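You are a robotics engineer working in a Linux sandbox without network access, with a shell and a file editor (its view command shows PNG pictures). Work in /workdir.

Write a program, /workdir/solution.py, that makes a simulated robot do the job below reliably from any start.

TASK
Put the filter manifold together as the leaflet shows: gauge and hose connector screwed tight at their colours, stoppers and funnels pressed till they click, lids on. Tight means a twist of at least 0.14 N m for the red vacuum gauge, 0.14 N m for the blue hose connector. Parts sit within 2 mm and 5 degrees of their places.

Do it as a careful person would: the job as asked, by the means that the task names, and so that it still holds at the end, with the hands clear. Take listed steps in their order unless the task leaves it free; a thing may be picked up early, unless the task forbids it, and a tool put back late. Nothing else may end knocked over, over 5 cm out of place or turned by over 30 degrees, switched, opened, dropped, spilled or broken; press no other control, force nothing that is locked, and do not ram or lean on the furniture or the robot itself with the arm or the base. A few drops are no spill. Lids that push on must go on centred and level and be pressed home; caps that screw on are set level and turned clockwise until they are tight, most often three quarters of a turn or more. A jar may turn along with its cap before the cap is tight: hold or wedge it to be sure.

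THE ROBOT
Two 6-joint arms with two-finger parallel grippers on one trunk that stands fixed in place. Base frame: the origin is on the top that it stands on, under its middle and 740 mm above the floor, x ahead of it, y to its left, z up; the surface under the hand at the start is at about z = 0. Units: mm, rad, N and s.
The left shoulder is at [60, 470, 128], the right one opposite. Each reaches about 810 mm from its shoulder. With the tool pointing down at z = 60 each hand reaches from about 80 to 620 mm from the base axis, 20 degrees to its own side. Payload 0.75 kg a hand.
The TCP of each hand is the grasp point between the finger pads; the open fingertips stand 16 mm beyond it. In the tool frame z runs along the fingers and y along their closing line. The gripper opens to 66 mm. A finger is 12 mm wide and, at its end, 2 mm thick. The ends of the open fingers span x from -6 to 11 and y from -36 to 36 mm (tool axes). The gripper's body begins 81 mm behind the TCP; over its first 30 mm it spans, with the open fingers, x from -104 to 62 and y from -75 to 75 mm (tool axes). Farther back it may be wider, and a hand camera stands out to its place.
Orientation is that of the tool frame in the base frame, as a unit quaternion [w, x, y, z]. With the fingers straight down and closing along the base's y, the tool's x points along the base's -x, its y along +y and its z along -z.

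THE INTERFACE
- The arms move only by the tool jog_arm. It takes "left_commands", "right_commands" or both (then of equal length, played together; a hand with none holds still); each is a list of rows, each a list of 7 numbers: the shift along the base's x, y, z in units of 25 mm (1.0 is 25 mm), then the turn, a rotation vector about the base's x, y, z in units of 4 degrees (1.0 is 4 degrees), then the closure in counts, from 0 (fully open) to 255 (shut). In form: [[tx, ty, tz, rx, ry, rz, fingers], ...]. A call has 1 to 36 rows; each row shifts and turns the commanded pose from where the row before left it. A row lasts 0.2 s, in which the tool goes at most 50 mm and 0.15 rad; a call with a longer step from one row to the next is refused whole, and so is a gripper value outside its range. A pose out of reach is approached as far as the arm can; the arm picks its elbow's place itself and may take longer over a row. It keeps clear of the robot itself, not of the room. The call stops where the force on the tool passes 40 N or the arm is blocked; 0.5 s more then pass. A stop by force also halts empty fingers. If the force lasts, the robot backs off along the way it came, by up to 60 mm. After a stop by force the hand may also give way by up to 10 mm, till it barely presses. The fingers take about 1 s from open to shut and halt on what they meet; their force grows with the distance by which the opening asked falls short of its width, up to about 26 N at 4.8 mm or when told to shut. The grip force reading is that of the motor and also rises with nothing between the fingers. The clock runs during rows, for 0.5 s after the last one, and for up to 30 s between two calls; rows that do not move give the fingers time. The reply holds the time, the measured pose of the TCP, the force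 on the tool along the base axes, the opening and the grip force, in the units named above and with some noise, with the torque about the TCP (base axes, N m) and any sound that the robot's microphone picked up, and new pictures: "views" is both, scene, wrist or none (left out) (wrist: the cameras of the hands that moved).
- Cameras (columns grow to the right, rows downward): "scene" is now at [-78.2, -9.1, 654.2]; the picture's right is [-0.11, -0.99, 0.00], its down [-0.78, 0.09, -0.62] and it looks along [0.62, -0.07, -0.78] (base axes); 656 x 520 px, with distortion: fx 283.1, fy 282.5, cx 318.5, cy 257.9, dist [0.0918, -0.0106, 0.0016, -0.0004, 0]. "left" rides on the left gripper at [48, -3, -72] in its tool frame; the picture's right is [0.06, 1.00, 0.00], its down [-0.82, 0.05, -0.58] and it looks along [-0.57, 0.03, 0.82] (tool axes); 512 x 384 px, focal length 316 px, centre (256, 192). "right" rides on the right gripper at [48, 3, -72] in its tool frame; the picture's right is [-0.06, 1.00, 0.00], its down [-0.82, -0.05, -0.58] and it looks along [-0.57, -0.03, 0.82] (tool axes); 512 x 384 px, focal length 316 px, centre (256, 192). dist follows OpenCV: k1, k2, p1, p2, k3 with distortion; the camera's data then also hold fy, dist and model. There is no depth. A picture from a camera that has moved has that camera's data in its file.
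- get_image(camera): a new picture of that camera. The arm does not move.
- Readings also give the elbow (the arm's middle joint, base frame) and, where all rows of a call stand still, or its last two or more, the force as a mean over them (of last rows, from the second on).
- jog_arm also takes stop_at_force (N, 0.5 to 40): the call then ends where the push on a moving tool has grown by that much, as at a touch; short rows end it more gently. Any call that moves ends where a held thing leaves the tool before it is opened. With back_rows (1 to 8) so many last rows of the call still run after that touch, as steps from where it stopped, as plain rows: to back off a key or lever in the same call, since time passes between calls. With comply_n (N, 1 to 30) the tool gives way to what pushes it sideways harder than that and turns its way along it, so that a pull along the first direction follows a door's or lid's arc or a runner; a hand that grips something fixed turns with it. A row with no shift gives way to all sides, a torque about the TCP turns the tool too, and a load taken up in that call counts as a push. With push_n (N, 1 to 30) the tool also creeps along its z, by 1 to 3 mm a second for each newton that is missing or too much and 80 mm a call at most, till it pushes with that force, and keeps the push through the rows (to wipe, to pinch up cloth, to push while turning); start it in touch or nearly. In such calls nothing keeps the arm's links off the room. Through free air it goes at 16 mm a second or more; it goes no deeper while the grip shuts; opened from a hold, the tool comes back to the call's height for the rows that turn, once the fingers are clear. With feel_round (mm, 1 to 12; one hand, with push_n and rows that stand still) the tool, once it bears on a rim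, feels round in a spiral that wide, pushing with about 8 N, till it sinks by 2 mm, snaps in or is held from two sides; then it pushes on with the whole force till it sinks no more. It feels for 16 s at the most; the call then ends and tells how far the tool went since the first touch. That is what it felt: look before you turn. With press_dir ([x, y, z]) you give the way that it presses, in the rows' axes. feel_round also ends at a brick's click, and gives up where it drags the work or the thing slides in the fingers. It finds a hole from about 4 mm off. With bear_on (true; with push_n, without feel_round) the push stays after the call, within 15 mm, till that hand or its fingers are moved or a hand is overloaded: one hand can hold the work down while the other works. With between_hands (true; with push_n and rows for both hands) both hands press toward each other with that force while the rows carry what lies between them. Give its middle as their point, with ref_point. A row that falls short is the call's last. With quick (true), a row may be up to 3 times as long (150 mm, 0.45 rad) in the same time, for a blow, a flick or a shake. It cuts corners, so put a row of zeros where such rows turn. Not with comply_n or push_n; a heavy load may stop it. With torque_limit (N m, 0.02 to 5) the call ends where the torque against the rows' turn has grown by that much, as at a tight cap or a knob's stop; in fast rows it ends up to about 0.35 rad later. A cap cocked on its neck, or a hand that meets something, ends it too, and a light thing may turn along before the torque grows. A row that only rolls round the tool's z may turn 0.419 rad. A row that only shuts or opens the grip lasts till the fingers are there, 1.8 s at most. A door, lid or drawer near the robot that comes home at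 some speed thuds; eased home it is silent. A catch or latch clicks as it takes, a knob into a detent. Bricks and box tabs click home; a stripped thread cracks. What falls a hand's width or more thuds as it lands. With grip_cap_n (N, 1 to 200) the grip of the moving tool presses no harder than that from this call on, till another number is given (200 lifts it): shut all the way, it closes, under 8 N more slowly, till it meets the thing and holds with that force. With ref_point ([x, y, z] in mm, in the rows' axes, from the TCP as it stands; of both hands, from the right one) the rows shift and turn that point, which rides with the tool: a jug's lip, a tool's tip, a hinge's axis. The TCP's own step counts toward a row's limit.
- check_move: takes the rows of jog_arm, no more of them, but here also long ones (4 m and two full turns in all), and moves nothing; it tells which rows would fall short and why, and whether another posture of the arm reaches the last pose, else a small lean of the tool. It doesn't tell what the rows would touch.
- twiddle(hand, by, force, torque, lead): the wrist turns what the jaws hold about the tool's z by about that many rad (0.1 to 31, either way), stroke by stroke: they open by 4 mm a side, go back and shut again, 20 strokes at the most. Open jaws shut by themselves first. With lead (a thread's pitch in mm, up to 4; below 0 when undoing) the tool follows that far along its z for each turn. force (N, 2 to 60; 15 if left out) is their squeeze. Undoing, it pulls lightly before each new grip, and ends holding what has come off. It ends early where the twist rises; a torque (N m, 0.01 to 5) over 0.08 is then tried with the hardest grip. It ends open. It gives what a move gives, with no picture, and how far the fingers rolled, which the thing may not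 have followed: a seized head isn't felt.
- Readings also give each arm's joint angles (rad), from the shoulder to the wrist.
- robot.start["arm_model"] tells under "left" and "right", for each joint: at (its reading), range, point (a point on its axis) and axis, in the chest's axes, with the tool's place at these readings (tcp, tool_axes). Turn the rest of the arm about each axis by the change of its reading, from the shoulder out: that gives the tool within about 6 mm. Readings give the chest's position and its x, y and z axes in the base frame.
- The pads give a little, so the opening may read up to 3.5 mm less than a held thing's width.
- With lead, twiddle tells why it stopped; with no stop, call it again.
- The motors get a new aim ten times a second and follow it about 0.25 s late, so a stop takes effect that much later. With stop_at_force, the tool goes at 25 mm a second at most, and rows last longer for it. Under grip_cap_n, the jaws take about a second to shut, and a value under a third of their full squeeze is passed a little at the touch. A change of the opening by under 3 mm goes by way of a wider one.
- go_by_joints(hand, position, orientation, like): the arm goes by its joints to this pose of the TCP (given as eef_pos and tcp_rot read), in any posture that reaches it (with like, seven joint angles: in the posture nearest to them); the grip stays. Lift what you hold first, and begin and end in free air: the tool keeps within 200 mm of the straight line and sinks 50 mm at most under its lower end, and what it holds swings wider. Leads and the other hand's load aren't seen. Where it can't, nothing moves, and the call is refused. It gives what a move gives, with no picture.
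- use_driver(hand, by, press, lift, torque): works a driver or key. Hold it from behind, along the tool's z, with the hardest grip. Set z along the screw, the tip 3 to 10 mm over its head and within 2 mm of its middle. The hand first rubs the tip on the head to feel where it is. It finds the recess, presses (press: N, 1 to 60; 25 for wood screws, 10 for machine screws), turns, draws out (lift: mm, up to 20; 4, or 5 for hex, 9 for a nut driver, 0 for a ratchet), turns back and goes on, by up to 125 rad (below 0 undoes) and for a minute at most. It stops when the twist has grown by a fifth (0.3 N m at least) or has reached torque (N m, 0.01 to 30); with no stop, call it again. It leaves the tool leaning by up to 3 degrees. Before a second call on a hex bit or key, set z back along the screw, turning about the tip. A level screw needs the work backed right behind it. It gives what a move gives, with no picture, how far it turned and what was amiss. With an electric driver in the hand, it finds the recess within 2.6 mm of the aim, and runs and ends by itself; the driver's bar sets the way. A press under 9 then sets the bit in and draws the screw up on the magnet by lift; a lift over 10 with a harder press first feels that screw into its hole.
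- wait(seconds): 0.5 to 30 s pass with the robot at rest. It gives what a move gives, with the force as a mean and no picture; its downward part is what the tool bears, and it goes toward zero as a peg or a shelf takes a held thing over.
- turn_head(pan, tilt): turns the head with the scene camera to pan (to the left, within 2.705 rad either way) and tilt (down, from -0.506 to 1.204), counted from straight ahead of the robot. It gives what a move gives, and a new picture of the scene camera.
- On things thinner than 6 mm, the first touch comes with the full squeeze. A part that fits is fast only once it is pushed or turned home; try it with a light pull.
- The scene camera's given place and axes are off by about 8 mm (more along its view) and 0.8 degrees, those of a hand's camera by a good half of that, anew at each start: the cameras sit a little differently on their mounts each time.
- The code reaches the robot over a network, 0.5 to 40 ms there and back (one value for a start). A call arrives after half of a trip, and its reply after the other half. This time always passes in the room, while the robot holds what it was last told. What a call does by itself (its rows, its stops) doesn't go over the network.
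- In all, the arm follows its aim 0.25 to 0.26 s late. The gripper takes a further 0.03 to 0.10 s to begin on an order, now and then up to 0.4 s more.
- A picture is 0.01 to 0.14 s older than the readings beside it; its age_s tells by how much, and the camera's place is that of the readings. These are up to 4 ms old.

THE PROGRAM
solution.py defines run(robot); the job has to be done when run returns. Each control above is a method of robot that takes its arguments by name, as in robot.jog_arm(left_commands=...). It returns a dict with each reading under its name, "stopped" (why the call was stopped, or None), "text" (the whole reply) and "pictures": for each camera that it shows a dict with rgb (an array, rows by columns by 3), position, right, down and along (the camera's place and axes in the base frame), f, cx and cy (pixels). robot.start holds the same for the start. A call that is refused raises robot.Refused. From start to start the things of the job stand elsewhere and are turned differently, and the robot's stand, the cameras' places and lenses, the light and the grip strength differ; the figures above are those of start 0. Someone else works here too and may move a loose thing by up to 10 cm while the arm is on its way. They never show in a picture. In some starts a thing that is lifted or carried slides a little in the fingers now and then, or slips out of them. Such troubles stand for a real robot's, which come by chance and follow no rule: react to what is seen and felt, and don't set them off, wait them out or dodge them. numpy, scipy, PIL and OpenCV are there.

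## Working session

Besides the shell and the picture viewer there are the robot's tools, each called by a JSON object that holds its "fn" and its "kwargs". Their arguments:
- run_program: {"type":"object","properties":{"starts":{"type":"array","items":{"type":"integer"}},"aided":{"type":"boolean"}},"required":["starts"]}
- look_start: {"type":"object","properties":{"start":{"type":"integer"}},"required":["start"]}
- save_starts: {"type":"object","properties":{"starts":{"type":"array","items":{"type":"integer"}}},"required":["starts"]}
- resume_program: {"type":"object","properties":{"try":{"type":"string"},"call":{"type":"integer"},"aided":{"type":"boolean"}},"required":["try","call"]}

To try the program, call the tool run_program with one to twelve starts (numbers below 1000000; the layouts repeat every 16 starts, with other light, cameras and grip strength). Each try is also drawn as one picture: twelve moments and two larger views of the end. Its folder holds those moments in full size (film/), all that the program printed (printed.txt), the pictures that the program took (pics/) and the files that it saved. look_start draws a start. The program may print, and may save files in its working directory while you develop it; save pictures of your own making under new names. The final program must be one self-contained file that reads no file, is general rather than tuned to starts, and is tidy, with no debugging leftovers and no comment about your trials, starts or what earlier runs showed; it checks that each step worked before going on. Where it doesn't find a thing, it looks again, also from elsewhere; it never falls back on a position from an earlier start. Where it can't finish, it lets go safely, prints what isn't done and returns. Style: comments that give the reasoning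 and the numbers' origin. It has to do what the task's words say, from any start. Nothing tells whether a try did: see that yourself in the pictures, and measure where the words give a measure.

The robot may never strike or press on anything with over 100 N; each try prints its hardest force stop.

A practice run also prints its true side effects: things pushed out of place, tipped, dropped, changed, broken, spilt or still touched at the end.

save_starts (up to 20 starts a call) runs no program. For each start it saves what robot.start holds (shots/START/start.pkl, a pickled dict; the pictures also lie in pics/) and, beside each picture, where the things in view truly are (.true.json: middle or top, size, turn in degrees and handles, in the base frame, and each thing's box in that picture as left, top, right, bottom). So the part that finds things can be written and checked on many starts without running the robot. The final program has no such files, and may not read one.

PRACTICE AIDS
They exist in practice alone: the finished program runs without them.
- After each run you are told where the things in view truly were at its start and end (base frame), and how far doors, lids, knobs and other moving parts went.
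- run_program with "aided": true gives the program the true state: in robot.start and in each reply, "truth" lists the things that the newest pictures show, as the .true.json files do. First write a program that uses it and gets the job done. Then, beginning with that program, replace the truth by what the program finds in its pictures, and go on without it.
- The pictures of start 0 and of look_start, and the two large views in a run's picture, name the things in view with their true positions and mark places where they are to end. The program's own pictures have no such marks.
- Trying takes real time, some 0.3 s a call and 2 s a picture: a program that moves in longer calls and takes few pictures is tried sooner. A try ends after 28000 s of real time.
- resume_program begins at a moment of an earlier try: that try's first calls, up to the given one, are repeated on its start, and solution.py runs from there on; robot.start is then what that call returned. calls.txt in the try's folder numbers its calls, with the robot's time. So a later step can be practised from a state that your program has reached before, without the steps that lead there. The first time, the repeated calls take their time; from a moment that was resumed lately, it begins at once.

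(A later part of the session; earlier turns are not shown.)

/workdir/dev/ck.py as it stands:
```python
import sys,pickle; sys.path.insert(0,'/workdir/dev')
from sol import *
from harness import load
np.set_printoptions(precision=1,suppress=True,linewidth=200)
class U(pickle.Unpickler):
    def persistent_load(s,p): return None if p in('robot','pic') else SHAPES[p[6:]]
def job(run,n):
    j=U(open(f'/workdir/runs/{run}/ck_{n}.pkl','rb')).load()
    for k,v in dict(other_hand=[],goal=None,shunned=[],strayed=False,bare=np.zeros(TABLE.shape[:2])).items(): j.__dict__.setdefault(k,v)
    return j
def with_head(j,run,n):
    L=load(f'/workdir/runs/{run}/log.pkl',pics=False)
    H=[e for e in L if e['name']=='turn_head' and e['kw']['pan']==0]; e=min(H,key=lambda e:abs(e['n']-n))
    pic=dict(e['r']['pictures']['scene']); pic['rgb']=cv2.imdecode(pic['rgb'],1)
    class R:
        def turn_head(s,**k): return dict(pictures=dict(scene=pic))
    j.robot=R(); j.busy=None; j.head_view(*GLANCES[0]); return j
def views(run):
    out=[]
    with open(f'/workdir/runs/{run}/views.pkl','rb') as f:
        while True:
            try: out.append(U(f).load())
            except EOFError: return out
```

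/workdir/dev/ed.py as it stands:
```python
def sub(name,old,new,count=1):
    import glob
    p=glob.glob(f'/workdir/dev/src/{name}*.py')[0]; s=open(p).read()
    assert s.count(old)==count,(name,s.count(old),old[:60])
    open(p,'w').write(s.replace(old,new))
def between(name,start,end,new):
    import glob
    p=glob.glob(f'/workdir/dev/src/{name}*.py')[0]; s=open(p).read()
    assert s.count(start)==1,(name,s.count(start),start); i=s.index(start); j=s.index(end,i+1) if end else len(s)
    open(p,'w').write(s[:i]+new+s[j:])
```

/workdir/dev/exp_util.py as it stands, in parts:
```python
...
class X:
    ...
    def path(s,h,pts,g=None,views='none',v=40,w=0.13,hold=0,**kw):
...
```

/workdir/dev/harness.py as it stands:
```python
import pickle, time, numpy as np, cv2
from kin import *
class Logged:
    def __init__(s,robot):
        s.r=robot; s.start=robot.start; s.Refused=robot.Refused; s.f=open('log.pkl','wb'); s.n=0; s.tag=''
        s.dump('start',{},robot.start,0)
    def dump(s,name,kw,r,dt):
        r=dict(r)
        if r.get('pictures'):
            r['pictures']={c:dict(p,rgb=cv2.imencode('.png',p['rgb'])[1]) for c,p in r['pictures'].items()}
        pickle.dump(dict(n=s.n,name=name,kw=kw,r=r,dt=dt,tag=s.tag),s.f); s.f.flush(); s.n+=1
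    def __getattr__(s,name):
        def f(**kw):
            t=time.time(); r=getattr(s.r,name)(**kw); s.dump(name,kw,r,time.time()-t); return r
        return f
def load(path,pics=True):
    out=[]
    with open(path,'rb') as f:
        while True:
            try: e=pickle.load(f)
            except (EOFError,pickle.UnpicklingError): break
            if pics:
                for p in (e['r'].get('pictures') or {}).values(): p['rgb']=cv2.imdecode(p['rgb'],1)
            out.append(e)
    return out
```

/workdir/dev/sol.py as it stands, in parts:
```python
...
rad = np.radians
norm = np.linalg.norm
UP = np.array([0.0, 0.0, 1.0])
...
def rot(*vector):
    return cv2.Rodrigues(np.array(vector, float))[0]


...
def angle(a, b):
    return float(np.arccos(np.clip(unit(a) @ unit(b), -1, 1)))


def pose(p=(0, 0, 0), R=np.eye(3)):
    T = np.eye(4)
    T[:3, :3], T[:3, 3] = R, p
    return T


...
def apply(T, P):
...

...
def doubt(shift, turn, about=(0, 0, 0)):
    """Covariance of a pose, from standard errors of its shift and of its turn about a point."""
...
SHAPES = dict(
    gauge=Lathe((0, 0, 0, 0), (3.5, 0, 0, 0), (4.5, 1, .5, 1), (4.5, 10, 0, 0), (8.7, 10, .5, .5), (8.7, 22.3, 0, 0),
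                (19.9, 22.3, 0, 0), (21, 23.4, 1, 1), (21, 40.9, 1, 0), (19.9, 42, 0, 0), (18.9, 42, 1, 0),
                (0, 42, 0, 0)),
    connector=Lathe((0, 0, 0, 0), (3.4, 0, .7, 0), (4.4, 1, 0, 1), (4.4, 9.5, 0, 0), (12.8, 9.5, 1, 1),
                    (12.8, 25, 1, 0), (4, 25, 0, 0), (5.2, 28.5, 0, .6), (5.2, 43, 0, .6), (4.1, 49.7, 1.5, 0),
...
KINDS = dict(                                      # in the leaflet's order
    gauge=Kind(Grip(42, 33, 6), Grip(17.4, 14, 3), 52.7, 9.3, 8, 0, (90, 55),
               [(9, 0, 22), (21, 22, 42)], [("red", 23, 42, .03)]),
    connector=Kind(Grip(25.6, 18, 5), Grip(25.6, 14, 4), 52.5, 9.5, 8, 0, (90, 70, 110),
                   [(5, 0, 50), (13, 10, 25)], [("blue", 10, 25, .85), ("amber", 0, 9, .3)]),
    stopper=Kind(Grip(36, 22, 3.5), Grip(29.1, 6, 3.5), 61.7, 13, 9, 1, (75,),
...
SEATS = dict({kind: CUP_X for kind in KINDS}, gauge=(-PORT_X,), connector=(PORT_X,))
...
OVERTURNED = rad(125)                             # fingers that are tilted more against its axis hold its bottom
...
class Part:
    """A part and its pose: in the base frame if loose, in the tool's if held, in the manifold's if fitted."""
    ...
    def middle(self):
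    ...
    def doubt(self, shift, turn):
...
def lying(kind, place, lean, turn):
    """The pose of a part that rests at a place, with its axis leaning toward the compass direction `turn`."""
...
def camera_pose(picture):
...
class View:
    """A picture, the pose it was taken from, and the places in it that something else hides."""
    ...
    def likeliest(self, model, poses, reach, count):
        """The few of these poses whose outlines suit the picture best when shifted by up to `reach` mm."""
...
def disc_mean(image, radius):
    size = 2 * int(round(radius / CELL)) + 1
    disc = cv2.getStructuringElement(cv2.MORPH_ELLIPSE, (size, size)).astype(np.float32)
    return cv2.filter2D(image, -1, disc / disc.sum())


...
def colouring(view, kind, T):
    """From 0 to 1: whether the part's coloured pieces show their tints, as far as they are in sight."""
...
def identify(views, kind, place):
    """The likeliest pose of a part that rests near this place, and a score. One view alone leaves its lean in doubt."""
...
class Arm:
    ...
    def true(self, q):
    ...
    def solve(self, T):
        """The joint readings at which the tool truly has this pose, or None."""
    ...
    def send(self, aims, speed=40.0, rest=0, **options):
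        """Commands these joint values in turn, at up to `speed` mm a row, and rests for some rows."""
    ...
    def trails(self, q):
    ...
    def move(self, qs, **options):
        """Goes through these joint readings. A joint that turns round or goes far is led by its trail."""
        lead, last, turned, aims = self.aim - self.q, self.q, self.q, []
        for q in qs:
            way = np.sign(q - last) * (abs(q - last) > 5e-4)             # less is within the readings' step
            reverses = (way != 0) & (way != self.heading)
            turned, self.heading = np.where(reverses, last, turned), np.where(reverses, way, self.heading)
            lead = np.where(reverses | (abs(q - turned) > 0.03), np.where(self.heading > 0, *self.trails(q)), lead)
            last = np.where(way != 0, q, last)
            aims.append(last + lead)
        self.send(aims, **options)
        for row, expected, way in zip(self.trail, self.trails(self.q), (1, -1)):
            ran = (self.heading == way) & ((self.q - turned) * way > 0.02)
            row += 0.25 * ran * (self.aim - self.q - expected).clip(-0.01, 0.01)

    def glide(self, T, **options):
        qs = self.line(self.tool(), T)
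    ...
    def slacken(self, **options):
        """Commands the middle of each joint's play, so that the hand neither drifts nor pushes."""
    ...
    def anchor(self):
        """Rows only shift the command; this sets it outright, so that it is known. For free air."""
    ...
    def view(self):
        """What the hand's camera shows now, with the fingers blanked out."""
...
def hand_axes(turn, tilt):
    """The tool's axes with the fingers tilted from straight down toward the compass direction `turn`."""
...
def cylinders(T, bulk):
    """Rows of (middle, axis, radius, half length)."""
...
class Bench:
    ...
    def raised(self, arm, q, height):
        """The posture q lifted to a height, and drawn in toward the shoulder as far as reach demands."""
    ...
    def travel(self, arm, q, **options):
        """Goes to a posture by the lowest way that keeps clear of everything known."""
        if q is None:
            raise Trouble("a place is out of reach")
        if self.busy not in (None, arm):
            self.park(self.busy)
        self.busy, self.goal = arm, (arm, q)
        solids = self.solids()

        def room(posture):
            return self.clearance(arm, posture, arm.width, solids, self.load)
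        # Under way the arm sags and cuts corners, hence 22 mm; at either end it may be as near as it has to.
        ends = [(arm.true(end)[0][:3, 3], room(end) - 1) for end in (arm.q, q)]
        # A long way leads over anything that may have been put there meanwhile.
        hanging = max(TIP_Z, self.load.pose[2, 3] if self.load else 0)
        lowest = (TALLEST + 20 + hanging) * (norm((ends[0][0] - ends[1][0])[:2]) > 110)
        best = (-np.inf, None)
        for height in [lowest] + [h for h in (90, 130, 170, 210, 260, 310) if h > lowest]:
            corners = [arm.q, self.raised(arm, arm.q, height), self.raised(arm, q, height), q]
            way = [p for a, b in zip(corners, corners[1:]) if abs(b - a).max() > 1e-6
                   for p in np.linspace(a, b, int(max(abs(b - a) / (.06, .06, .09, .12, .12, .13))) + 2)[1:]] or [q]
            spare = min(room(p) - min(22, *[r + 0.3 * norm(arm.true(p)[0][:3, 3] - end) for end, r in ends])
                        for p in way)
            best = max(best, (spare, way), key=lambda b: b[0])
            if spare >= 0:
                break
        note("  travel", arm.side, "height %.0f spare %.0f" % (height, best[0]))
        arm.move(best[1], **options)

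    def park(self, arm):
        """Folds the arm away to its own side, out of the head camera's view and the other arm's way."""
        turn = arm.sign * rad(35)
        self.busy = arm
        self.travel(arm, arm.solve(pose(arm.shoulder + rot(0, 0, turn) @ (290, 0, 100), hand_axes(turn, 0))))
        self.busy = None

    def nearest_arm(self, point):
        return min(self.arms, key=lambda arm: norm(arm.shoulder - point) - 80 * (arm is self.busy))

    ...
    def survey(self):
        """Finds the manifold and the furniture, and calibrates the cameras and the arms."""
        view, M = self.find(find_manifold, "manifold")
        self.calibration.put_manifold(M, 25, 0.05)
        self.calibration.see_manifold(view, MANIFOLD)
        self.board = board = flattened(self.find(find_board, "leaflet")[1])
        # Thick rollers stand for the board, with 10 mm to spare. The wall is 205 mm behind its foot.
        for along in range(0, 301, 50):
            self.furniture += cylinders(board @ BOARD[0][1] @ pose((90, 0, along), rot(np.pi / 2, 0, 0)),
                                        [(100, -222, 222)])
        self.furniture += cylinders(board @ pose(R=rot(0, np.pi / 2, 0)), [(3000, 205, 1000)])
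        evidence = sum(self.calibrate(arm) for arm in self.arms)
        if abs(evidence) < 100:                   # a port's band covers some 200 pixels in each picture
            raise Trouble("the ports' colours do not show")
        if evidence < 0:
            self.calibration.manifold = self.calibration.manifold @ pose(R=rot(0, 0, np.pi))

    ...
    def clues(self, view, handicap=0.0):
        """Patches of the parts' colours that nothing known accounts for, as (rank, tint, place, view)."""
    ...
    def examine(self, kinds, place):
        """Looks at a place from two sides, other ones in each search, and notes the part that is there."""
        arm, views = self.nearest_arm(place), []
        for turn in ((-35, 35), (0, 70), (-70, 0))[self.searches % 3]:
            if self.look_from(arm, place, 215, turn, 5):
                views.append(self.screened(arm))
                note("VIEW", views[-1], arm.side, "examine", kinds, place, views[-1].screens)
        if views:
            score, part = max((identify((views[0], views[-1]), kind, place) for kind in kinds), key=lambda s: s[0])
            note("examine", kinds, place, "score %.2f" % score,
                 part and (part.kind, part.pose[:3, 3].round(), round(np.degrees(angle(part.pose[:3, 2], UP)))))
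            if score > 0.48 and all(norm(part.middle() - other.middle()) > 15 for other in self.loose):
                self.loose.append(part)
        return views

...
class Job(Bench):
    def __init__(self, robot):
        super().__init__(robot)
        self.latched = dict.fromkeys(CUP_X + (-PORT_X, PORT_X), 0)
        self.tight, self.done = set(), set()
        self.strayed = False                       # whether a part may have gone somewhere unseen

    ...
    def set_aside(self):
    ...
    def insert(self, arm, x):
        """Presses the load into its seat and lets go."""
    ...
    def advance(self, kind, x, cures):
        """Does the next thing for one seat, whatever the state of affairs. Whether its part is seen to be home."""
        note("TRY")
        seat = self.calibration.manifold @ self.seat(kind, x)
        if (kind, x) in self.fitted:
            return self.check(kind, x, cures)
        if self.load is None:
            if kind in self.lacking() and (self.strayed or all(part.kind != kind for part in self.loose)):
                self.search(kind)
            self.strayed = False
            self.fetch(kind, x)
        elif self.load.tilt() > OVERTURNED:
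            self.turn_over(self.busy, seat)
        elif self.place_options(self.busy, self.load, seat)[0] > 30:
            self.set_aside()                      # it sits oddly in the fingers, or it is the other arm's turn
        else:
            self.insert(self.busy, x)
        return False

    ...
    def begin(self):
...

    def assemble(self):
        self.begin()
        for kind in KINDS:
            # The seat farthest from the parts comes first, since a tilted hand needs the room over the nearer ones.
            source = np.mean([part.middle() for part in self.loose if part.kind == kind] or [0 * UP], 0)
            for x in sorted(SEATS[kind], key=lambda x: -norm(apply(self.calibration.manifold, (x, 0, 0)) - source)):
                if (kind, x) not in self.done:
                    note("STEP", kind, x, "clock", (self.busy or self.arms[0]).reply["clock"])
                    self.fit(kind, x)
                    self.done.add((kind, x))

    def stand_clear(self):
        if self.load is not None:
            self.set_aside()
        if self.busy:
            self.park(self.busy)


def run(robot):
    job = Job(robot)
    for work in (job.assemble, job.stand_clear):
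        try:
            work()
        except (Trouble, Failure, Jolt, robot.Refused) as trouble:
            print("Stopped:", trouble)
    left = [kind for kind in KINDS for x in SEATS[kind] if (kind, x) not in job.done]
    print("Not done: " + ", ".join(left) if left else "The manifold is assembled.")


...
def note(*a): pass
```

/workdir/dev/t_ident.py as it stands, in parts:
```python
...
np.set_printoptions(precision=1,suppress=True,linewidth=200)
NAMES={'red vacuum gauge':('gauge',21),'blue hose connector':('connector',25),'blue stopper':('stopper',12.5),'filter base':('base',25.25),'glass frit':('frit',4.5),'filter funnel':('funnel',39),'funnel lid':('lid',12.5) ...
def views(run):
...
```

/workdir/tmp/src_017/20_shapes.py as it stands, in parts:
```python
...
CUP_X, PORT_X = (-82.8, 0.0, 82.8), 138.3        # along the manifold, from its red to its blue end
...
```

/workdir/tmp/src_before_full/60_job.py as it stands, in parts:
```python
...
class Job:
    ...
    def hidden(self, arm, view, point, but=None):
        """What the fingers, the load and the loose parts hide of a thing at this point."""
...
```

View /workdir/tmp/a.png

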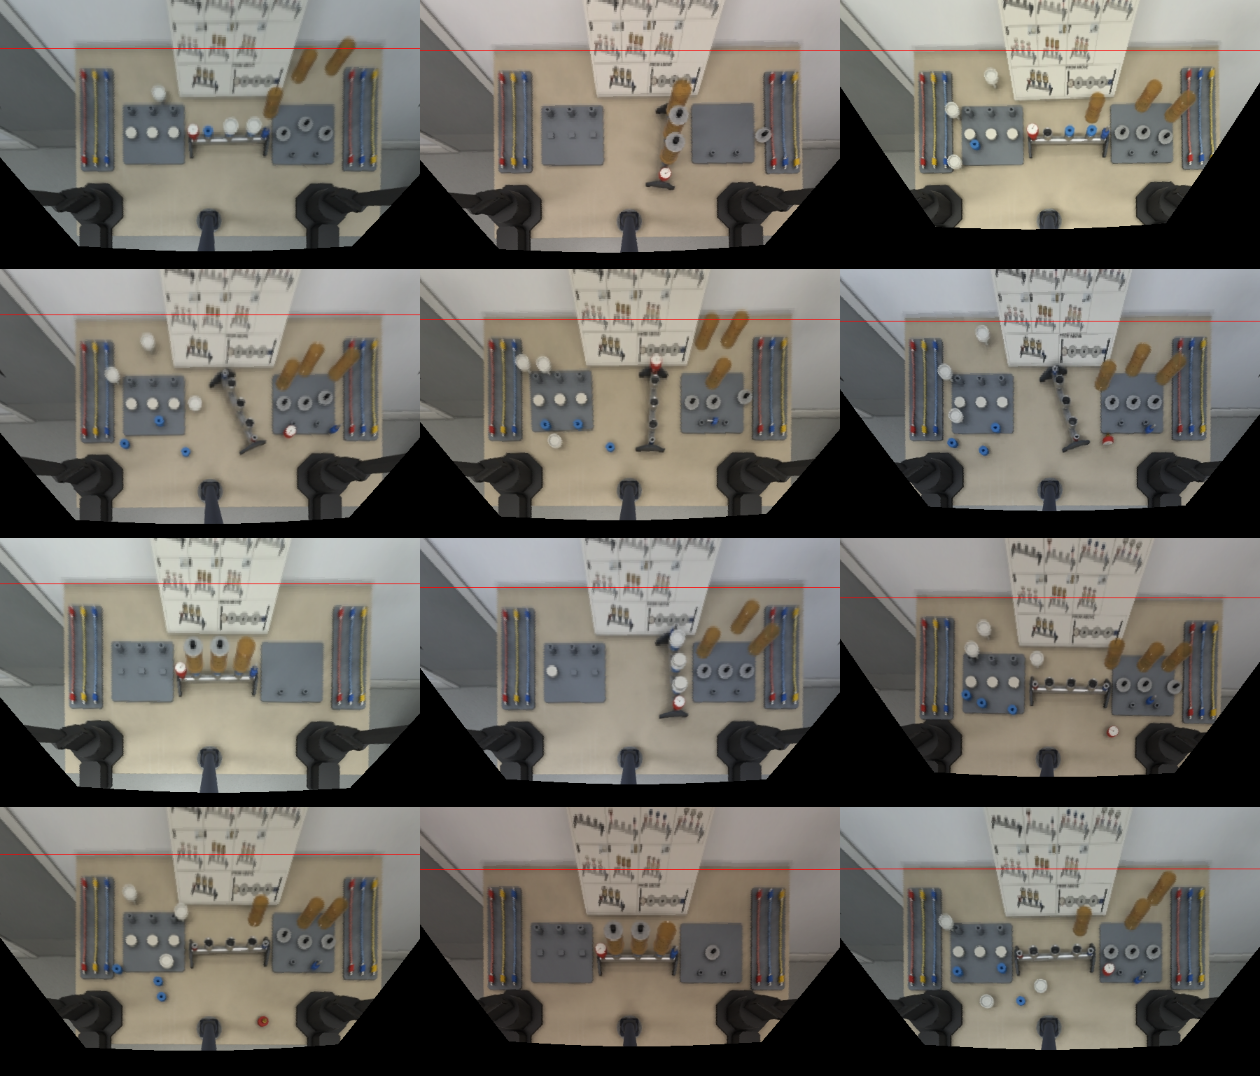

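```bash
cd /workdir; cp -r dev/src tmp/src_020; cat > tmp/e.py <<'E'
import sys; sys.path.insert(0,'/workdir/dev')
from ed import *
between('35_finding','def identify(','    return best\n','''def identify(views, kind, place):
    """The likeliest pose of a part that rests near this place, and a score. One view alone leaves its lean in doubt."""
    model, best = [(SHAPES[kind], pose())], (0.0, None)
    ground = place * (1, 1, 0) + (9 if kind == "frit" else 3) * UP   # table or 6 mm tray; frits lie on 12 mm posts
    # Leans in degrees, headings to try, guesses to keep, doubt in the lean, and a handicap for being less likely.
    ways = (((0,), 1, 1, 0.008, 0), ((13,), 6, 2, 0.08, 0.04), (KINDS[kind].leans, 24, 3, 0.08, 0.02),
            ((180,) * (kind != "frit"), 1, 1, 0.03, 0))
    for (first, second), (leans, headings, keep, slack, handicap) in itertools.product((views, views[::-1]), ways):
        poses = [lying(kind, ground, rad(lean), 2 * np.pi * k / headings) for lean in leans for k in range(headings)]
        for T in first.likeliest(model, poses, 30, keep):
            part = Part(kind, T)
            fit = first.fit(model, T, part.doubt((3, 3, 5), slack))
            fits = [fit := view.fit(model, fit.pose, fit.cov + part.doubt(1.2, 0.008)) for view in (second, first)]
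            score = np.mean([f.quality * colouring(v, kind, f.pose) for v, f in zip((second, first), fits)]) - handicap
            # Upside down, a lid or a funnel has nearly the same outline as upright; and nothing sinks into the table.
            score -= 0.15 * (angle(fit.pose[:3, 2], UP) > OVERTURNED)
            score -= 0.3 * (apply(fit.pose, SHAPES[kind].points)[:, 2].min() < -9)
            best = max(best, (score, Part(kind, fit.pose, fit.cov)), key=lambda b: b[0])
''')
E
cat dev/ed.py
```

```text
def sub(name,old,new,count=1):
    import glob
    p=glob.glob(f'/workdir/dev/src/{name}*.py')[0]; s=open(p).read()
    assert s.count(old)==count,(name,s.count(old),old[:60])
    open(p,'w').write(s.replace(old,new))
def between(name,start,end,new):
    import glob
    p=glob.glob(f'/workdir/dev/src/{name}*.py')[0]; s=open(p).read()
    assert s.count(start)==1,(name,s.count(start),start); i=s.index(start); j=s.index(end,i+1) if end else len(s)
    open(p,'w').write(s[:i]+new+s[j:])
```

```bash
cd /workdir; python tmp/e.py; cat > tmp/e.py <<'E'
import sys; sys.path.insert(0,'/workdir/dev')
from ed import *
sub('60_bench','''            note("examine", kinds, place, "score %.2f" % score,''','''            if part and norm((part.middle() - place)[:2]) > 22:      # the right pose may lie beyond the first try's reach
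                score, part = max((score, part), identify((views[0], views[-1]), part.kind, part.middle()),
                                  key=lambda s: s[0])
            note("examine", kinds, place, "score %.2f" % score,''')
sub('60_bench','''The wall is 205 mm behind its foot.''','''The wall is at least 190 mm behind its foot.''')
sub('60_bench','[(3000, 205, 1000)]','[(3000, 190, 1000)]')
sub('35_finding','return cv2.filter2D(image, -1, disc / disc.sum())','return cv2.filter2D(image, -1, disc / disc.sum(), borderType=cv2.BORDER_REPLICATE)')
# tucked way
between('60_bench','''        for height in [lowest] + [h for h in (90, 130''','''            way = [p for a, b in zip(corners''','''        heights = [lowest] + [h for h in (90, 130, 170, 210, 260, 310) if h > lowest]
        for folded, height in itertools.product((False, True), heights):
            corners = [arm.q, self.raised(arm, arm.q, height), self.raised(arm, q, height), q]
            if folded:                            # stretched out, the arm may swing too near the head's pole
                corners[2:2] = [np.r_[c[0], self.parking(arm)[1:5], c[5]] for c in corners[1:3]]
''')
sub('60_bench','''note("  travel", arm.side, "height %.0f spare %.0f" % (height, best[0]))''','''note("  travel", arm.side, "folded" * folded + " height %.0f spare %.0f" % (height, best[0]))''')
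between('60_bench','''    def park(self, arm):''','''    def nearest_arm''','''    def parking(self, arm):
        """Folded away to its own side, out of the head camera's view and the other arm's way."""
        turn = arm.sign * rad(35)
        return arm.solve(pose(arm.shoulder + rot(0, 0, turn) @ (290, 0, 100), hand_axes(turn, 0)))

    def park(self, arm):
        self.busy = arm
        self.travel(arm, self.parking(arm))
        self.busy = None

''')
# no learning of the trail under load
sub('40_arm','''        self.send(aims, **options)
        for row, expected, way in zip(self.trail, self.trails(self.q), (1, -1)):
            ran = (self.heading == way) & ((self.q - turned) * way > 0.02)
            row += 0.25 * ran * (self.aim - self.q - expected).clip(-0.01, 0.01)
''','''        self.send(aims, **options)
        if "torque_limit" not in options:         # a hand that turns something is held back by more than friction
            for row, expected, way in zip(self.trail, self.trails(self.q), (1, -1)):
                ran = (self.heading == way) & ((self.q - turned) * way > 0.02)
                row += 0.25 * ran * (self.aim - self.q - expected).clip(-0.01, 0.01)
''')
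sub('70_job','''                        self.set_aside()
                if any(''','''                        self.set_aside()
                        self.loose.pop()          # it may have been seen wrongly, so it is looked at afresh
                if any(''')
E
python tmp/e.py; python dev/build.py; grep -n "slacken" dev/src/*.py; cat > dev/t_id5.py <<'E'
import sys,glob,os,time; sys.path.insert(0,'/workdir/dev')
from ck import *
for run in sys.argv[1:]:
    L={e['n']:e for e in load(f'/workdir/runs/{run}/log.pkl',pics=False)}; groups={}
    for v in views(run):
        if v['rest'][1]=='examine': groups.setdefault(tuple(v['rest'][3]),[]).append(v)
    out=[]
    for place,vs in groups.items():
        V=[]
        for v in vs[:2]:
            pic=dict(L[v['n']]['r']['pictures'][v['rest'][0]]); pic['rgb']=cv2.imdecode(pic['rgb'],1)
            w=View(pic,v['pose']); w.hidden=np.unpackbits(v['hidden']).reshape(w.hidden.shape)>0; w.screens=v['rest'][4]; V.append(w)
        place=np.array(place); kinds=vs[0]['rest'][2]
        score,part=max((identify((V[0],V[-1]),k,place) for k in kinds),key=lambda s:s[0]); s0=score
        if part and norm((part.middle()-place)[:2])>22: score,part=max((score,part),identify((V[0],V[-1]),part.kind,part.middle()),key=lambda s:s[0])
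        if part is None: continue
        T=[t for v in vs for t in L[v['n']]['r']['truth'] if part.kind in t['name'].replace('funnel lid','lid')]
        mid=apply(part.pose,(SHAPES[part.kind].points[:,2].max()/2)*UP)
        t=min(T,key=lambda t:norm(np.array(t['centre'])-mid)) if T else None
        d=norm(np.array(t['centre'])-mid) if t else 999; tl=np.degrees(angle(part.pose[:3,2],UP))
        ok=d<8 and abs((t.get('tilt') or 0)-tl)<8
        if (score>0.48)!=ok or score>s0+.02 or 0.4<score<0.6: out.append('n%d %s %.2f>%.2f tilt %.0f true %s d %.0f'%(vs[-1]['n'],part.kind,s0,score,tl,t and t.get('tilt'),d))
    print(run,len(groups),' | '.join(out),flush=True)
E
export OMP_NUM_THREADS=1 OPENBLAS_NUM_THREADS=1; (python dev/t_id5.py 020_start{80,81,83,84,86,87} > tmp/o1.txt 2>&1 & python dev/t_id5.py 020_start{88,89,91,92,94,95} > tmp/o2.txt 2>&1; wait); cat tmp/o1.txt tmp/o2.txt
```

```text
dev/src/40_arm.py:170:    def slacken(self, **options):
020_start80 21 n38 connector 0.76>0.76 tilt 1 true None d 999 | n42 gauge 0.87>0.87 tilt 0 true None d 999 | n52 base 0.13>0.46 tilt 52 true 0 d 707 | n54 base 0.41>0.43 tilt 52 true 0 d 871 | n56 base 0.63>0.63 tilt 50 true 0 d 730
020_start81 17 n32 connector 0.67>0.67 tilt 93 true None d 999 | n40 gauge 0.91>0.91 tilt 0 true None d 999 | n42 funnel 0.73>0.73 tilt 7 true 7 d 8 | n698 lid 0.85>0.85 tilt 8 true 9 d 9 | n46 funnel 0.84>0.84 tilt 0 true 0 d 8 | n57 base 0.81>0.81 tilt 0 true 0 d 9 | n59 base 0.76>0.76 tilt 0 true 0 d 9
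020_start83 20 n27 lid 0.88>0.88 tilt 0 true 0 d 8 | n29 lid 0.88>0.88 tilt 0 true 0 d 9 | n31 connector 0.70>0.70 tilt 88 true None d 999 | n33 funnel 0.48>0.79 tilt 0 true 0 d 10 | n35 funnel 0.83>0.83 tilt 0 true 0 d 10 | n37 lid 0.87>0.87 tilt 0 true 0 d 9 | n39 gauge 0.92>0.92 tilt 0 true None d 999 | n49 funnel 0.86>0.86 tilt 0 true 0 d 10 | n52 frit 0.89>0.89 tilt 1 true 0 d 8 | n54 frit 0.90>0.90 tilt 1 true 0 d 10 | n58 base 0.81>0.81 tilt 0 true 0 d 9 | n60 base 0.80>0.80 tilt 1 true 0 d 11 | n62 base 0.81>0.81 tilt 0 true 0 d 12 | n178 connector 0.69>0.69 tilt 89 true None d 999 | n334 stopper 0.83>0.83 tilt 0 true 0 d 8
020_start84 18 n34 connector 0.64>0.64 tilt 1 true None d 999 | n40 funnel 0.42>0.80 tilt 7 true 7 d 5 | n46 gauge 0.90>0.90 tilt 1 true None d 999
020_start86 20 n32 connector 0.67>0.67 tilt 89 true None d 999 | n38 gauge 0.84>0.84 tilt 1 true None d 999 | n73 gauge 0.68>0.68 tilt 92 true None d 999
020_start87 18 n29 gauge 0.67>0.67 tilt 90 true None d 999 | n31 connector 0.73>0.73 tilt 1 true None d 999
020_start88 22 n38 connector 0.78>0.78 tilt 1 true None d 999 | n42 gauge 0.84>0.84 tilt 1 true None d 999 | n52 base 0.47>0.48 tilt 52 true 0 d 551 | n56 base 0.24>0.44 tilt 52 true 0 d 621
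020_start89 19 n26 connector 0.73>0.73 tilt 0 true None d 999 | n28 funnel 0.42>0.70 tilt 1 true 0 d 5 | n34 gauge 0.82>0.82 tilt 1 true None d 999
020_start91 20 n27 connector 0.78>0.78 tilt 1 true None d 999 | n37 lid 0.86>0.86 tilt 0 true 0 d 8 | n39 funnel 0.48>0.74 tilt 0 true 0 d 8 | n54 gauge 0.87>0.87 tilt 1 true None d 999
020_start92 21 n27 connector 0.78>0.78 tilt 1 true None d 999 | n39 funnel 0.19>0.70 tilt 0 true 0 d 5 | n52 gauge 0.79>0.79 tilt 1 true None d 999 | n81 gauge 0.65>0.65 tilt 179 true None d 999
020_start94 23 n36 connector 0.69>0.69 tilt 1 true None d 999 | n48 gauge 0.83>0.83 tilt 1 true None d 999
020_start95 18 n38 connector 0.65>0.65 tilt 0 true None d 999 | n46 gauge 0.83>0.83 tilt 1 true None d 999 | n48 funnel 0.72>0.75 tilt 0 true 0 d 6
```

```bash
cd /workdir; cat > tmp/e.py <<'E'
import sys; sys.path.insert(0,'/workdir/dev')
from ed import *
between('40_arm','    def slacken(','    def anchor(','')
E
python tmp/e.py; python dev/build.py; cat > dev/t_cl2.py <<'E'
import sys,glob,os; sys.path.insert(0,'/workdir/dev')
from ck import *
for d in sorted(glob.glob('/workdir/runs/020_*')):
    run=os.path.basename(d); j=job(run,min(int(f.split("_")[-1][:-4]) for f in glob.glob(d+"/ck_*"))); L=load(d+'/log.pkl',pics=False)
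    e=[e for e in L if e['name']=='turn_head' and e['kw']['pan']==0 and e['n']>15][0]; pic=dict(e['r']['pictures']['scene']); pic['rgb']=cv2.imdecode(pic['rgb'],1)
    v=View(pic,camera_pose(pic)@j.calibration.head)
    j.furniture[-1]=cylinders(j.board @ pose(R=rot(0, np.pi / 2, 0)), [(3000, 190, 1000)])[0]
    T=[t for t in e['r']['truth']]
    out=[]
    for s,t,p,_ in sorted(j.clues(v),key=lambda c:-c[0]):
        if t=='white':
            near=min(T,key=lambda t:norm(np.array(t['centre'])[:2]-p[:2])); dd=norm(np.array(near['centre'])[:2]-p[:2])
            out.append(near['name'].split()[-1][:4] if dd<35 else '(%.0f,%.0f %.2f)'%(p[0],p[1],s+9))
    print(run,' '.join(out))
E
python dev/t_cl2.py
```

```text
020_start80 frit frit frit (297,-357 0.67) base base base (636,570 0.42) (534,-213 0.08) (531,-126 0.01) (528,9 -0.02) (534,-165 -0.03) (531,-60 -0.11) (531,105 -0.11)
020_start81 frit frit frit (282,-390 0.70) base base (639,351 0.54) (618,573 0.40) (528,21 -0.04) (531,-114 -0.04) (534,-153 -0.06) (534,-234 -0.06) (534,-204 -0.06) (528,114 -0.11) (531,-48 -0.14)
020_start83 frit frit frit (273,-378 0.67) base base base (621,576 0.39) (528,-141 0.03) (525,-102 -0.03) (516,33 -0.05) (519,57 -0.05) (534,-243 -0.06) (513,126 -0.09) (537,-186 -0.14) (519,-36 -0.15)
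020_start84 frit frit frit (243,-333 0.64) base base base (618,570 0.44) (528,-102 -0.01) (522,33 -0.02) (528,-138 -0.03) (528,-186 -0.04) (525,-219 -0.07) (525,-36 -0.09) (525,129 -0.11)
020_start86 frit frit frit (300,-228 0.68) base base base (639,618 0.38) (528,63 -0.02) (534,-156 -0.05) (534,-189 -0.07) (531,159 -0.10)
020_start87 frit frit frit base base base (636,612 0.42) (525,54 -0.04)
020_start88 frit frit frit base (306,-324 0.67) base base (648,618 0.41) (540,-156 0.08) (537,-72 -0.01) (537,-111 -0.02) (534,63 -0.04) (537,90 -0.06) (537,-9 -0.11) (537,156 -0.11)
020_start89 frit frit frit (294,-312 0.65) base base base (627,561 0.43) (531,-102 0.00) (534,-228 -0.02) (531,123 -0.11) (528,-36 -0.14)
020_start91 frit frit frit (114,-261 0.65) base base base (546,270 0.54) (597,564 0.41) (480,-213 0.02) (480,-123 -0.02) (480,-162 -0.03) (477,6 -0.04) (483,105 -0.12) (480,-57 -0.12)
020_start92 frit frit frit (129,-264 0.66) base base base (630,567 0.44) (531,-159 0.10) (531,-264 0.02) (528,-120 -0.02) (525,12 -0.05) (531,42 -0.07) (528,-57 -0.14)
020_start94 frit frit frit (189,-246 0.65) base base (600,618 0.42) base (480,63 -0.04)
020_start95 frit frit frit (243,-243 0.68) base base base (594,618 0.41) (483,-192 0.04) (480,-69 0.01) (474,66 -0.08) (480,99 -0.08) (477,162 -0.10) (480,0 -0.12)
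```

```bash
cd /workdir; cat > tmp/e.py <<'E'
import sys; sys.path.insert(0,'/workdir/dev')
from ed import *
sub('70_job','''        self.tight, self.done = set(), set()
''','''        self.tight = set()
        self.todo = [(kind, x) for kind in KINDS for x in SEATS[kind]]
''')
between('70_job','''    def assemble(self):''','''    def stand_clear(self):''','''    def work_off(self):
        while self.todo:
            # The seat farthest from the parts comes first, since a tilted hand needs the room over the nearer ones.
            kind = self.todo[0][0]
            source = np.mean([part.middle() for part in self.loose if part.kind == kind] or [0 * UP], 0)
            x = max((x for other, x in self.todo if other == kind),
                    key=lambda x: norm(apply(self.calibration.manifold, (x, 0, 0)) - source))
            note("STEP", kind, x, "clock", (self.busy or self.arms[0]).reply["clock"])
            self.fit(kind, x)
            self.todo.remove((kind, x))

    def assemble(self):
        self.begin()
        self.work_off()
        self.todo = [("lid", x) for x in CUP_X]   # a last look: a lid that is still home shows that its stack is
        self.work_off()

''')
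sub('70_job','''    left = [kind for kind in KINDS for x in SEATS[kind] if (kind, x) not in job.done]
    print("Not done: " + ", ".join(left) if left else "The manifold is assembled.")''','''    print("Not done: " + ", ".join(kind for kind, _ in job.todo) if job.todo else "The manifold is assembled.")''')
E
python tmp/e.py; python dev/build.py; cat dev/src/10_geometry.py dev/src/20_shapes.py; cat dev/t_stop.py
```

```text
"""Puts the filter manifold together.

Units are mm, rad and N. Poses are 4 x 4 matrices in the base frame. A small motion is six
numbers: a shift, then a turn about the origin of the thing that moves, both along the base axes.
"""
import contextlib
import functools
import itertools
from collections import namedtuple

import cv2
import numpy as np

rad = np.radians
norm = np.linalg.norm
UP = np.array([0.0, 0.0, 1.0])


# ---------------------------------------------------------------- poses

def unit(v):
    return v / (norm(v, axis=-1, keepdims=True) + 1e-12)


def cross(a, b):
    return a[..., [1, 2, 0]] * b[..., [2, 0, 1]] - a[..., [2, 0, 1]] * b[..., [1, 2, 0]]


def rot(*vector):
    return cv2.Rodrigues(np.array(vector, float))[0]


def rotvec(R):
    return cv2.Rodrigues(R)[0].ravel()


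def angle(a, b):
    return float(np.arccos(np.clip(unit(a) @ unit(b), -1, 1)))


def pose(p=(0, 0, 0), R=np.eye(3)):
    T = np.eye(4)
    T[:3, :3], T[:3, 3] = R, p
    return T


def inv(T):
    return pose(-T[:3, 3] @ T[:3, :3], T[:3, :3].T)


def apply(T, P):
    return np.asarray(P, float) @ T[:3, :3].T + T[:3, 3]


def nudge(T, d):
    return pose(T[:3, 3] + d[:3], rot(*d[3:]) @ T[:3, :3])


def gap(A, B):
    """The small motion that takes B to A."""
    return np.r_[A[:3, 3] - B[:3, 3], rotvec(A[:3, :3] @ B[:3, :3].T)]


def shifted(T, d):
    return pose(T[:3, 3] + d, T[:3, :3])


def bearing(v):
    return np.arctan2(v[1], v[0])


def flattened(T):
    """The nearest pose that stands flat on the table."""
    return pose(T[:3, 3] * (1, 1, 0), rot(0, 0, bearing(T[:3, 0])))


def lever(r):
    """Turns a small motion about one point into the same motion about the point r farther on."""
    L = np.eye(6)
    L[:3, 3:] = [[0, r[2], -r[1]], [-r[2], 0, r[0]], [r[1], -r[0], 0]]
    return L


def doubt(shift, turn, about=(0, 0, 0)):
    """Covariance of a pose, from standard errors of its shift and of its turn about a point."""
    L = lever(-np.asarray(about, float))
    return L @ np.diag(np.r_[np.ones(3) * shift, np.ones(3) * turn] ** 2) @ L.T


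def from_quaternion(q):
    q = unit(np.array(q, float))
    return rot(*unit(q[1:]) * 2 * np.arctan2(norm(q[1:]), q[0]))


def to_quaternion(R):
    v = rotvec(R)
    return [float(x) for x in (np.cos(norm(v) / 2), *unit(v) * np.sin(norm(v) / 2))]


# ---------------------------------------------------------------- shapes

class Lathe:
    """A solid of revolution about z.

    A row of the profile is (r, z, weight of the circle there, weight of the outline from there to
    the next row). It runs out along the bottom, up the outside and in along the top. The weights
    say how well these edges show in a picture.
    """

    def __init__(self, *profile):
        rows = np.array(profile, float)
        self.rz, self.circles, self.outlines = rows[:, :2], rows[:, 2], rows[:-1, 3]
        self.step = np.diff(self.rz, axis=0)
        self.normal = unit(self.step[:, ::-1] * [1, -1])
        self.corner = unit(np.r_[self.normal[:1], self.normal] + np.r_[self.normal, self.normal[-1:]])
        turn = np.arange(24) * np.pi / 12
        ring = np.c_[np.cos(turn), np.sin(turn), 0 * turn]
        rings = [r * ring + z * UP for r, z in self.rz]
        self.hulls = [np.r_[a, b] for a, b, n in zip(rings, rings[1:], self.normal) if n[0] > 0.05]
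        self.points = np.concatenate(self.hulls)

    def edges(self, eye, spacing):
        """Rows of (point, tangent, outward normal, weight) along the edges that eye may see."""
        def placed(turn, rz, normal, tangent, weight):
            out = np.c_[np.cos(turn), np.sin(turn), 0 * turn]
            along = cross(UP, out) if tangent is None else tangent[0] * out + tangent[1] * UP
            return np.c_[rz[:, :1] * out + rz[:, 1:] * UP, along, normal[0] * out + normal[1] * UP,
                         0 * turn + weight]
        rows = [np.zeros((0, 10))]
        for i in np.flatnonzero(self.circles):
            count = max(10, int(2 * np.pi * self.rz[i, 0] / spacing))
            turn = np.arange(count) * 2 * np.pi / count
            rows.append(placed(turn, self.rz[i:i + 1], self.corner[i], None, self.circles[i]))
        for i in np.flatnonzero(self.outlines):
            n, count = self.normal[i], max(1, int(norm(self.step[i]) / spacing))
            grazing = (n @ self.rz[i] - n[1] * eye[2]) / (n[0] * norm(eye[:2]) + 1e-9)
            if abs(grazing) < 0.98:
                turn = np.arctan2(eye[1], eye[0]) + np.repeat([-1, 1], count) * np.arccos(grazing)
                rz = self.rz[i] + np.tile(np.arange(count) + 0.5, 2)[:, None] / count * self.step[i]
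                rows.append(placed(turn, rz, n, unit(self.step[i]), self.outlines[i]))
        return np.concatenate(rows)

    def hides(self, eye, P):
        """For each point: does the ray from eye meet one of the profile's cones before it?"""
        d, z0 = P - eye, self.rz[:-1, 1]
        rise = np.where(abs(self.step[:, 1]) < 1e-3, 1e-3, self.step[:, 1])
        slope = self.step[:, 0] / rise
        r, dr = self.rz[:-1, 0] + slope * (eye[2] - z0), slope * d[:, 2:]
        a = (d[:, :2] ** 2).sum(1)[:, None] - dr ** 2 + 1e-9
        b, c = (d[:, :2] @ eye[:2])[:, None] - r * dr, eye[:2] @ eye[:2] - r * r
        square = b * b - a * c
        t = (-b + np.sqrt(abs(square)) * np.array([-1, 1])[:, None, None]) / a
        share = (eye[2] + t * d[:, 2:] - z0) / rise
        return ((square > 0) & (t > 0) & (t < 1) & (share >= 0) & (share <= 1)).any((0, 2))


class Prism:
    """A convex solid between two polygons. The edges along the sides in `plain` are not used."""

    def __init__(self, A, B, plain=()):
        A, B, count = np.array(A, float), np.array(B, float), len(A)
        self.points = np.r_[A, B]
        self.hulls = [self.points]
        sides = [(i, (i + 1) % count) for i in range(count)]
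        faces = [A, B] + [np.array([A[i], A[j], B[j], B[i]]) for i, j in sides]
        middles = np.array([f.mean(0) for f in faces])
        normals = unit(np.array([cross(f[2] - f[0], f[3] - f[1]) for f in faces]))
        self.normal = normals * np.sign(((middles - self.points.mean(0)) * normals).sum(1))[:, None]
        self.offset = (middles * self.normal).sum(1)
        self.lines = [(A[j], B[j], 2 + i, 2 + j) for i, j in sides]
        self.lines += [(P[i], P[j], k, 2 + i) for i, j in sides if i not in plain for k, P in enumerate((A, B))]

    def edges(self, eye, spacing):
        front, rows = self.normal @ eye > self.offset, [np.zeros((0, 10))]
        for a, b, i, j in self.lines:
            if front[i] != front[j]:
                count = max(1, int(norm(b - a) / spacing))
                rest = np.r_[unit(b - a), unit(self.normal[i] + self.normal[j]), 1]
                rows.append(np.c_[a + (np.arange(count)[:, None] + 0.5) / count * (b - a), np.tile(rest, (count, 1))])
        return np.concatenate(rows)

    def hides(self, eye, P):
        rate = (P - eye) @ self.normal.T + 1e-9
        t = (self.offset - self.normal @ eye) / rate
        return np.where(rate < 0, t, 0).max(1) < np.where(rate > 0, t, 1).min(1).clip(max=1)


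def box(x, y, z):
    return [(x[0], y[0], z), (x[1], y[0], z), (x[1], y[1], z), (x[0], y[1], z)]


# All sizes below were measured by fitting these outlines to close pictures from many sides.
# A model is a list of (solid, its pose in the model). A part's origin is the middle of its bottom.
CUP_X, PORT_X = (-82.8, 0.0, 82.8), 138.3        # along the manifold, from its red to its blue end
CUP = Lathe((0, 47.4, 0, 0), (14, 49.4, 0, 0), (18, 51.4, .5, 1), (18, 75, 1, 0), (16.6, 75, 0, 0),
            (15, 73.9, 1, 0), (15, 54, 0, 0), (0, 54, 0, 0))
PORT = Lathe((0, 36, 0, 0), (11.1, 36, 0, 0), (11.1, 49.4, 1, 1), (11.1, 59.2, 1, 0), (11.1, 62, 1, 0),
             (6.1, 62, 0, 0), (5.4, 61.3, 1, 0), (5.4, 50, 0, 0), (0, 50, 0, 0))
TUBE = Lathe((0, -150, 0, 0), (12.5, -150, 0, 0), (12.5, -125, 0, .5), (12.5, 125, 0, 0), (12.5, 150, 0, 0),
             (0, 150, 0, 0))
FOOT = Prism(*([(x, *yz) for yz in ((-60, 3), (60, 3), (60, 13.5), (20, 47.5), (-20, 47.5), (-60, 13.5))]
               for x in (-4.5, 4.5)), plain=[0])
MANIFOLD = ([(CUP, pose((x, 0, 0))) for x in CUP_X] + [(PORT, pose((s * PORT_X, 0, 0))) for s in (-1, 1)]
            + [(FOOT, pose((s * 156.5, 0, 0))) for s in (-1, 1)] + [(TUBE, pose((0, 0, 30), rot(0, np.pi / 2, 0)))])

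# The leaflet's board leans back by 30 degrees. Its origin is the middle of its foot.
BOARD = [(Prism(box((0, 3), (-214, 214), 0), box((0, 3), (-214, 214), 297)), pose(R=rot(0, rad(30), 0)))]

SHAPES = dict(
    gauge=Lathe((0, 0, 0, 0), (3.5, 0, 0, 0), (4.5, 1, .5, 1), (4.5, 10, 0, 0), (8.7, 10, .5, .5), (8.7, 22.3, 0, 0),
                (19.9, 22.3, 0, 0), (21, 23.4, 1, 1), (21, 40.9, 1, 0), (19.9, 42, 0, 0), (18.9, 42, 1, 0),
                (0, 42, 0, 0)),
    connector=Lathe((0, 0, 0, 0), (3.4, 0, .7, 0), (4.4, 1, 0, 1), (4.4, 9.5, 0, 0), (12.8, 9.5, 1, 1),
                    (12.8, 25, 1, 0), (4, 25, 0, 0), (5.2, 28.5, 0, .6), (5.2, 43, 0, .6), (4.1, 49.7, 1.5, 0),
                    (0, 49.7, 0, 0)),
    stopper=Lathe((0, 0, 0, 0), (12, 0, .5, 1), (14.55, 3.4, .5, 1), (14.55, 14.6, 0, 0), (18, 14.6, 1, 1),
                  (18, 25, 1, 0), (7.35, 25, 1, 0), (5.3, 23.2, 1, 0), (5.3, 1, 0, 0), (0, 1, 0, 0)),
    base=Lathe((0, 0, 0, 0), (3.9, 0, 0, 0), (4.9, 1, .5, 1), (4.9, 25, 0, 0), (10.8, 25, 1, 1), (10.8, 28.6, 0, 1),
               (26, 38, 1, 1), (26, 50.5, 1, 0), (23.7, 50.5, 1, 0), (23.4, 46, .5, 0), (0, 46, 0, 0)),
    frit=Lathe((0, 0, 0, 0), (21.5, 0, 0, 0), (22, 1.5, 1, 1), (22, 9, 1, 0), (0, 9, 0, 0)),
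    funnel=Lathe((26.5, 0, 0, 0), (30, 0, 1, 1), (30, 14.7, .5, 0), (27.4, 14.8, 0, 1), (29.1, 78, 1, 0),
                 (26.6, 78, 1, 0), (25, 14, 0, 0), (26.5, 0, 0, 0)),
    lid=Lathe((0, 0, 0, 0), (24, 0, 0, 0), (24, 6, 0, 0), (30, 6, 0, 0), (30, 8.5, 1, 0), (7.9, 9.6, 1, 1),
              (7.9, 23.5, 1, 0), (6.5, 25, .5, 0), (0, 25, 0, 0)))

# A finger in the tool frame, with its tip's inner face at y = 0: a wedge, and the bow behind it.
TIP_X, TIP_Z = 4.6, 15.4                          # the middle of the tip's edge
FINGER = Prism(box((-0.4, 9.6), (-0.07, 1.67), TIP_Z), box((-20.25, 20.6), (5.4, 26), -40))
BOW = Prism(box((-20, 23), (5, 22), -37), box((-25, 31), (6, 27), -52))


def fingers(opening):
    mirrors = [np.diag([1.0, s, 1, 1]) @ pose((0, opening / 2, 0)) for s in (-1, 1)]
    return [(solid, T) for T in mirrors for solid in (FINGER, BOW)]


def moved(model, T):
    return [(solid, T @ S) for solid, S in model]


_fit=Job.fit
def _fit1(self,kind,x):
    if kind not in ONLY: raise Failure('test ends')
    _fit(self,kind,x)
Job.fit=_fit1
ONLY=('base',)
```

```bash
cd /workdir; ls shots | tr '\n' ' '; ls shots/3 shots/3/pics; python - <<'E'
import json,glob
T=json.load(open(glob.glob('/workdir/shots/3/pics/*scene*.true.json')[0]))
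for t in (T if isinstance(T,list) else T.get('things',T))[:40]: print({k:v for k,v in t.items() if k not in('box','handles')})
E
```

```text
0 1 10 11 12 13 14 15 16 17 18 19 2 20 21 22 23 24 25 26 27 28 29 3 30 31 4 5 6 7 8 9 shots/3:
pics
start.pkl

shots/3/pics:
000_left.json
000_left.png
000_left.true.json
000_right.json
000_right.png
000_right.true.json
000_scene.json
000_scene.png
000_scene.true.json
{'name': 'steel manifold', 'centre': [330.0, -80.0, 38.0], 'size': [322.0, 120.0, 75.0], 'yaw': -90.0, 'tilt': 0, 'foot_top_z': [0.0, 75.0]}
{'name': 'filter base', 'centre': [446.0, 378.0, 25.0], 'size': [52.0, 52.0, 50.0], 'yaw': -150.0, 'tilt': 0, 'foot_top_z': [0.0, 51.0]}
{'name': 'glass frit', 'centre': [367.0, 323.0, 17.0], 'size': [44.0, 44.0, 9.0], 'yaw': -90.0, 'tilt': 0, 'foot_top_z': [12.0, 21.0]}
{'name': 'funnel lid', 'centre': [367.0, -307.0, 19.0], 'size': [60.0, 60.0, 25.0], 'yaw': -90.0, 'tilt': 0, 'foot_top_z': [6.0, 31.0]}
{'name': 'filter base', 'centre': [577.0, 222.0, 25.0], 'size': [52.0, 52.0, 50.0], 'yaw': -103.0, 'tilt': 0, 'foot_top_z': [0.0, 51.0]}
{'name': 'glass frit', 'centre': [367.0, 235.0, 17.0], 'size': [44.0, 44.0, 9.0], 'yaw': -90.0, 'tilt': 0, 'foot_top_z': [12.0, 21.0]}
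{'name': 'funnel lid', 'centre': [367.0, -395.0, 19.0], 'size': [60.0, 60.0, 25.0], 'yaw': -90.0, 'tilt': 0, 'foot_top_z': [6.0, 31.0]}
{'name': 'filter base', 'centre': [239.0, 371.0, 25.0], 'size': [52.0, 52.0, 50.0], 'yaw': 21.0, 'tilt': 0, 'foot_top_z': [0.0, 51.0]}
{'name': 'glass frit', 'centre': [367.0, 147.0, 17.0], 'size': [44.0, 44.0, 9.0], 'yaw': -90.0, 'tilt': 0, 'foot_top_z': [12.0, 21.0]}
{'name': 'funnel lid', 'centre': [347.0, -487.0, 19.0], 'size': [60.0, 60.0, 25.0], 'yaw': -5.0, 'tilt': 0, 'foot_top_z': [6.0, 31.0]}
{'name': 'blue stopper', 'centre': [313.0, 293.0, 19.0], 'size': [36.0, 36.0, 25.0], 'yaw': 89.0, 'tilt': 0, 'foot_top_z': [6.0, 31.0]}
{'name': 'filter funnel', 'centre': [448.0, -187.0, 39.0], 'size': [60.0, 60.0, 78.0], 'yaw': -116.0, 'tilt': 0, 'foot_top_z': [0.0, 78.0]}
{'name': 'blue stopper', 'centre': [282.0, 235.0, 19.0], 'size': [36.0, 36.0, 25.0], 'yaw': -90.0, 'tilt': 0, 'foot_top_z': [6.0, 31.0]}
{'name': 'filter funnel', 'centre': [485.0, -396.0, 45.0], 'size': [60.0, 60.0, 78.0], 'yaw': -5.0, 'tilt': 0, 'foot_top_z': [6.0, 84.0]}
{'name': 'blue stopper', 'centre': [147.0, 155.0, 13.0], 'size': [36.0, 36.0, 25.0], 'yaw': 68.0, 'tilt': 0, 'foot_top_z': [0.0, 25.0]}
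{'name': 'filter funnel', 'centre': [442.0, -519.0, 45.0], 'size': [60.0, 60.0, 78.0], 'yaw': -123.0, 'tilt': 0, 'foot_top_z': [6.0, 84.0]}
```

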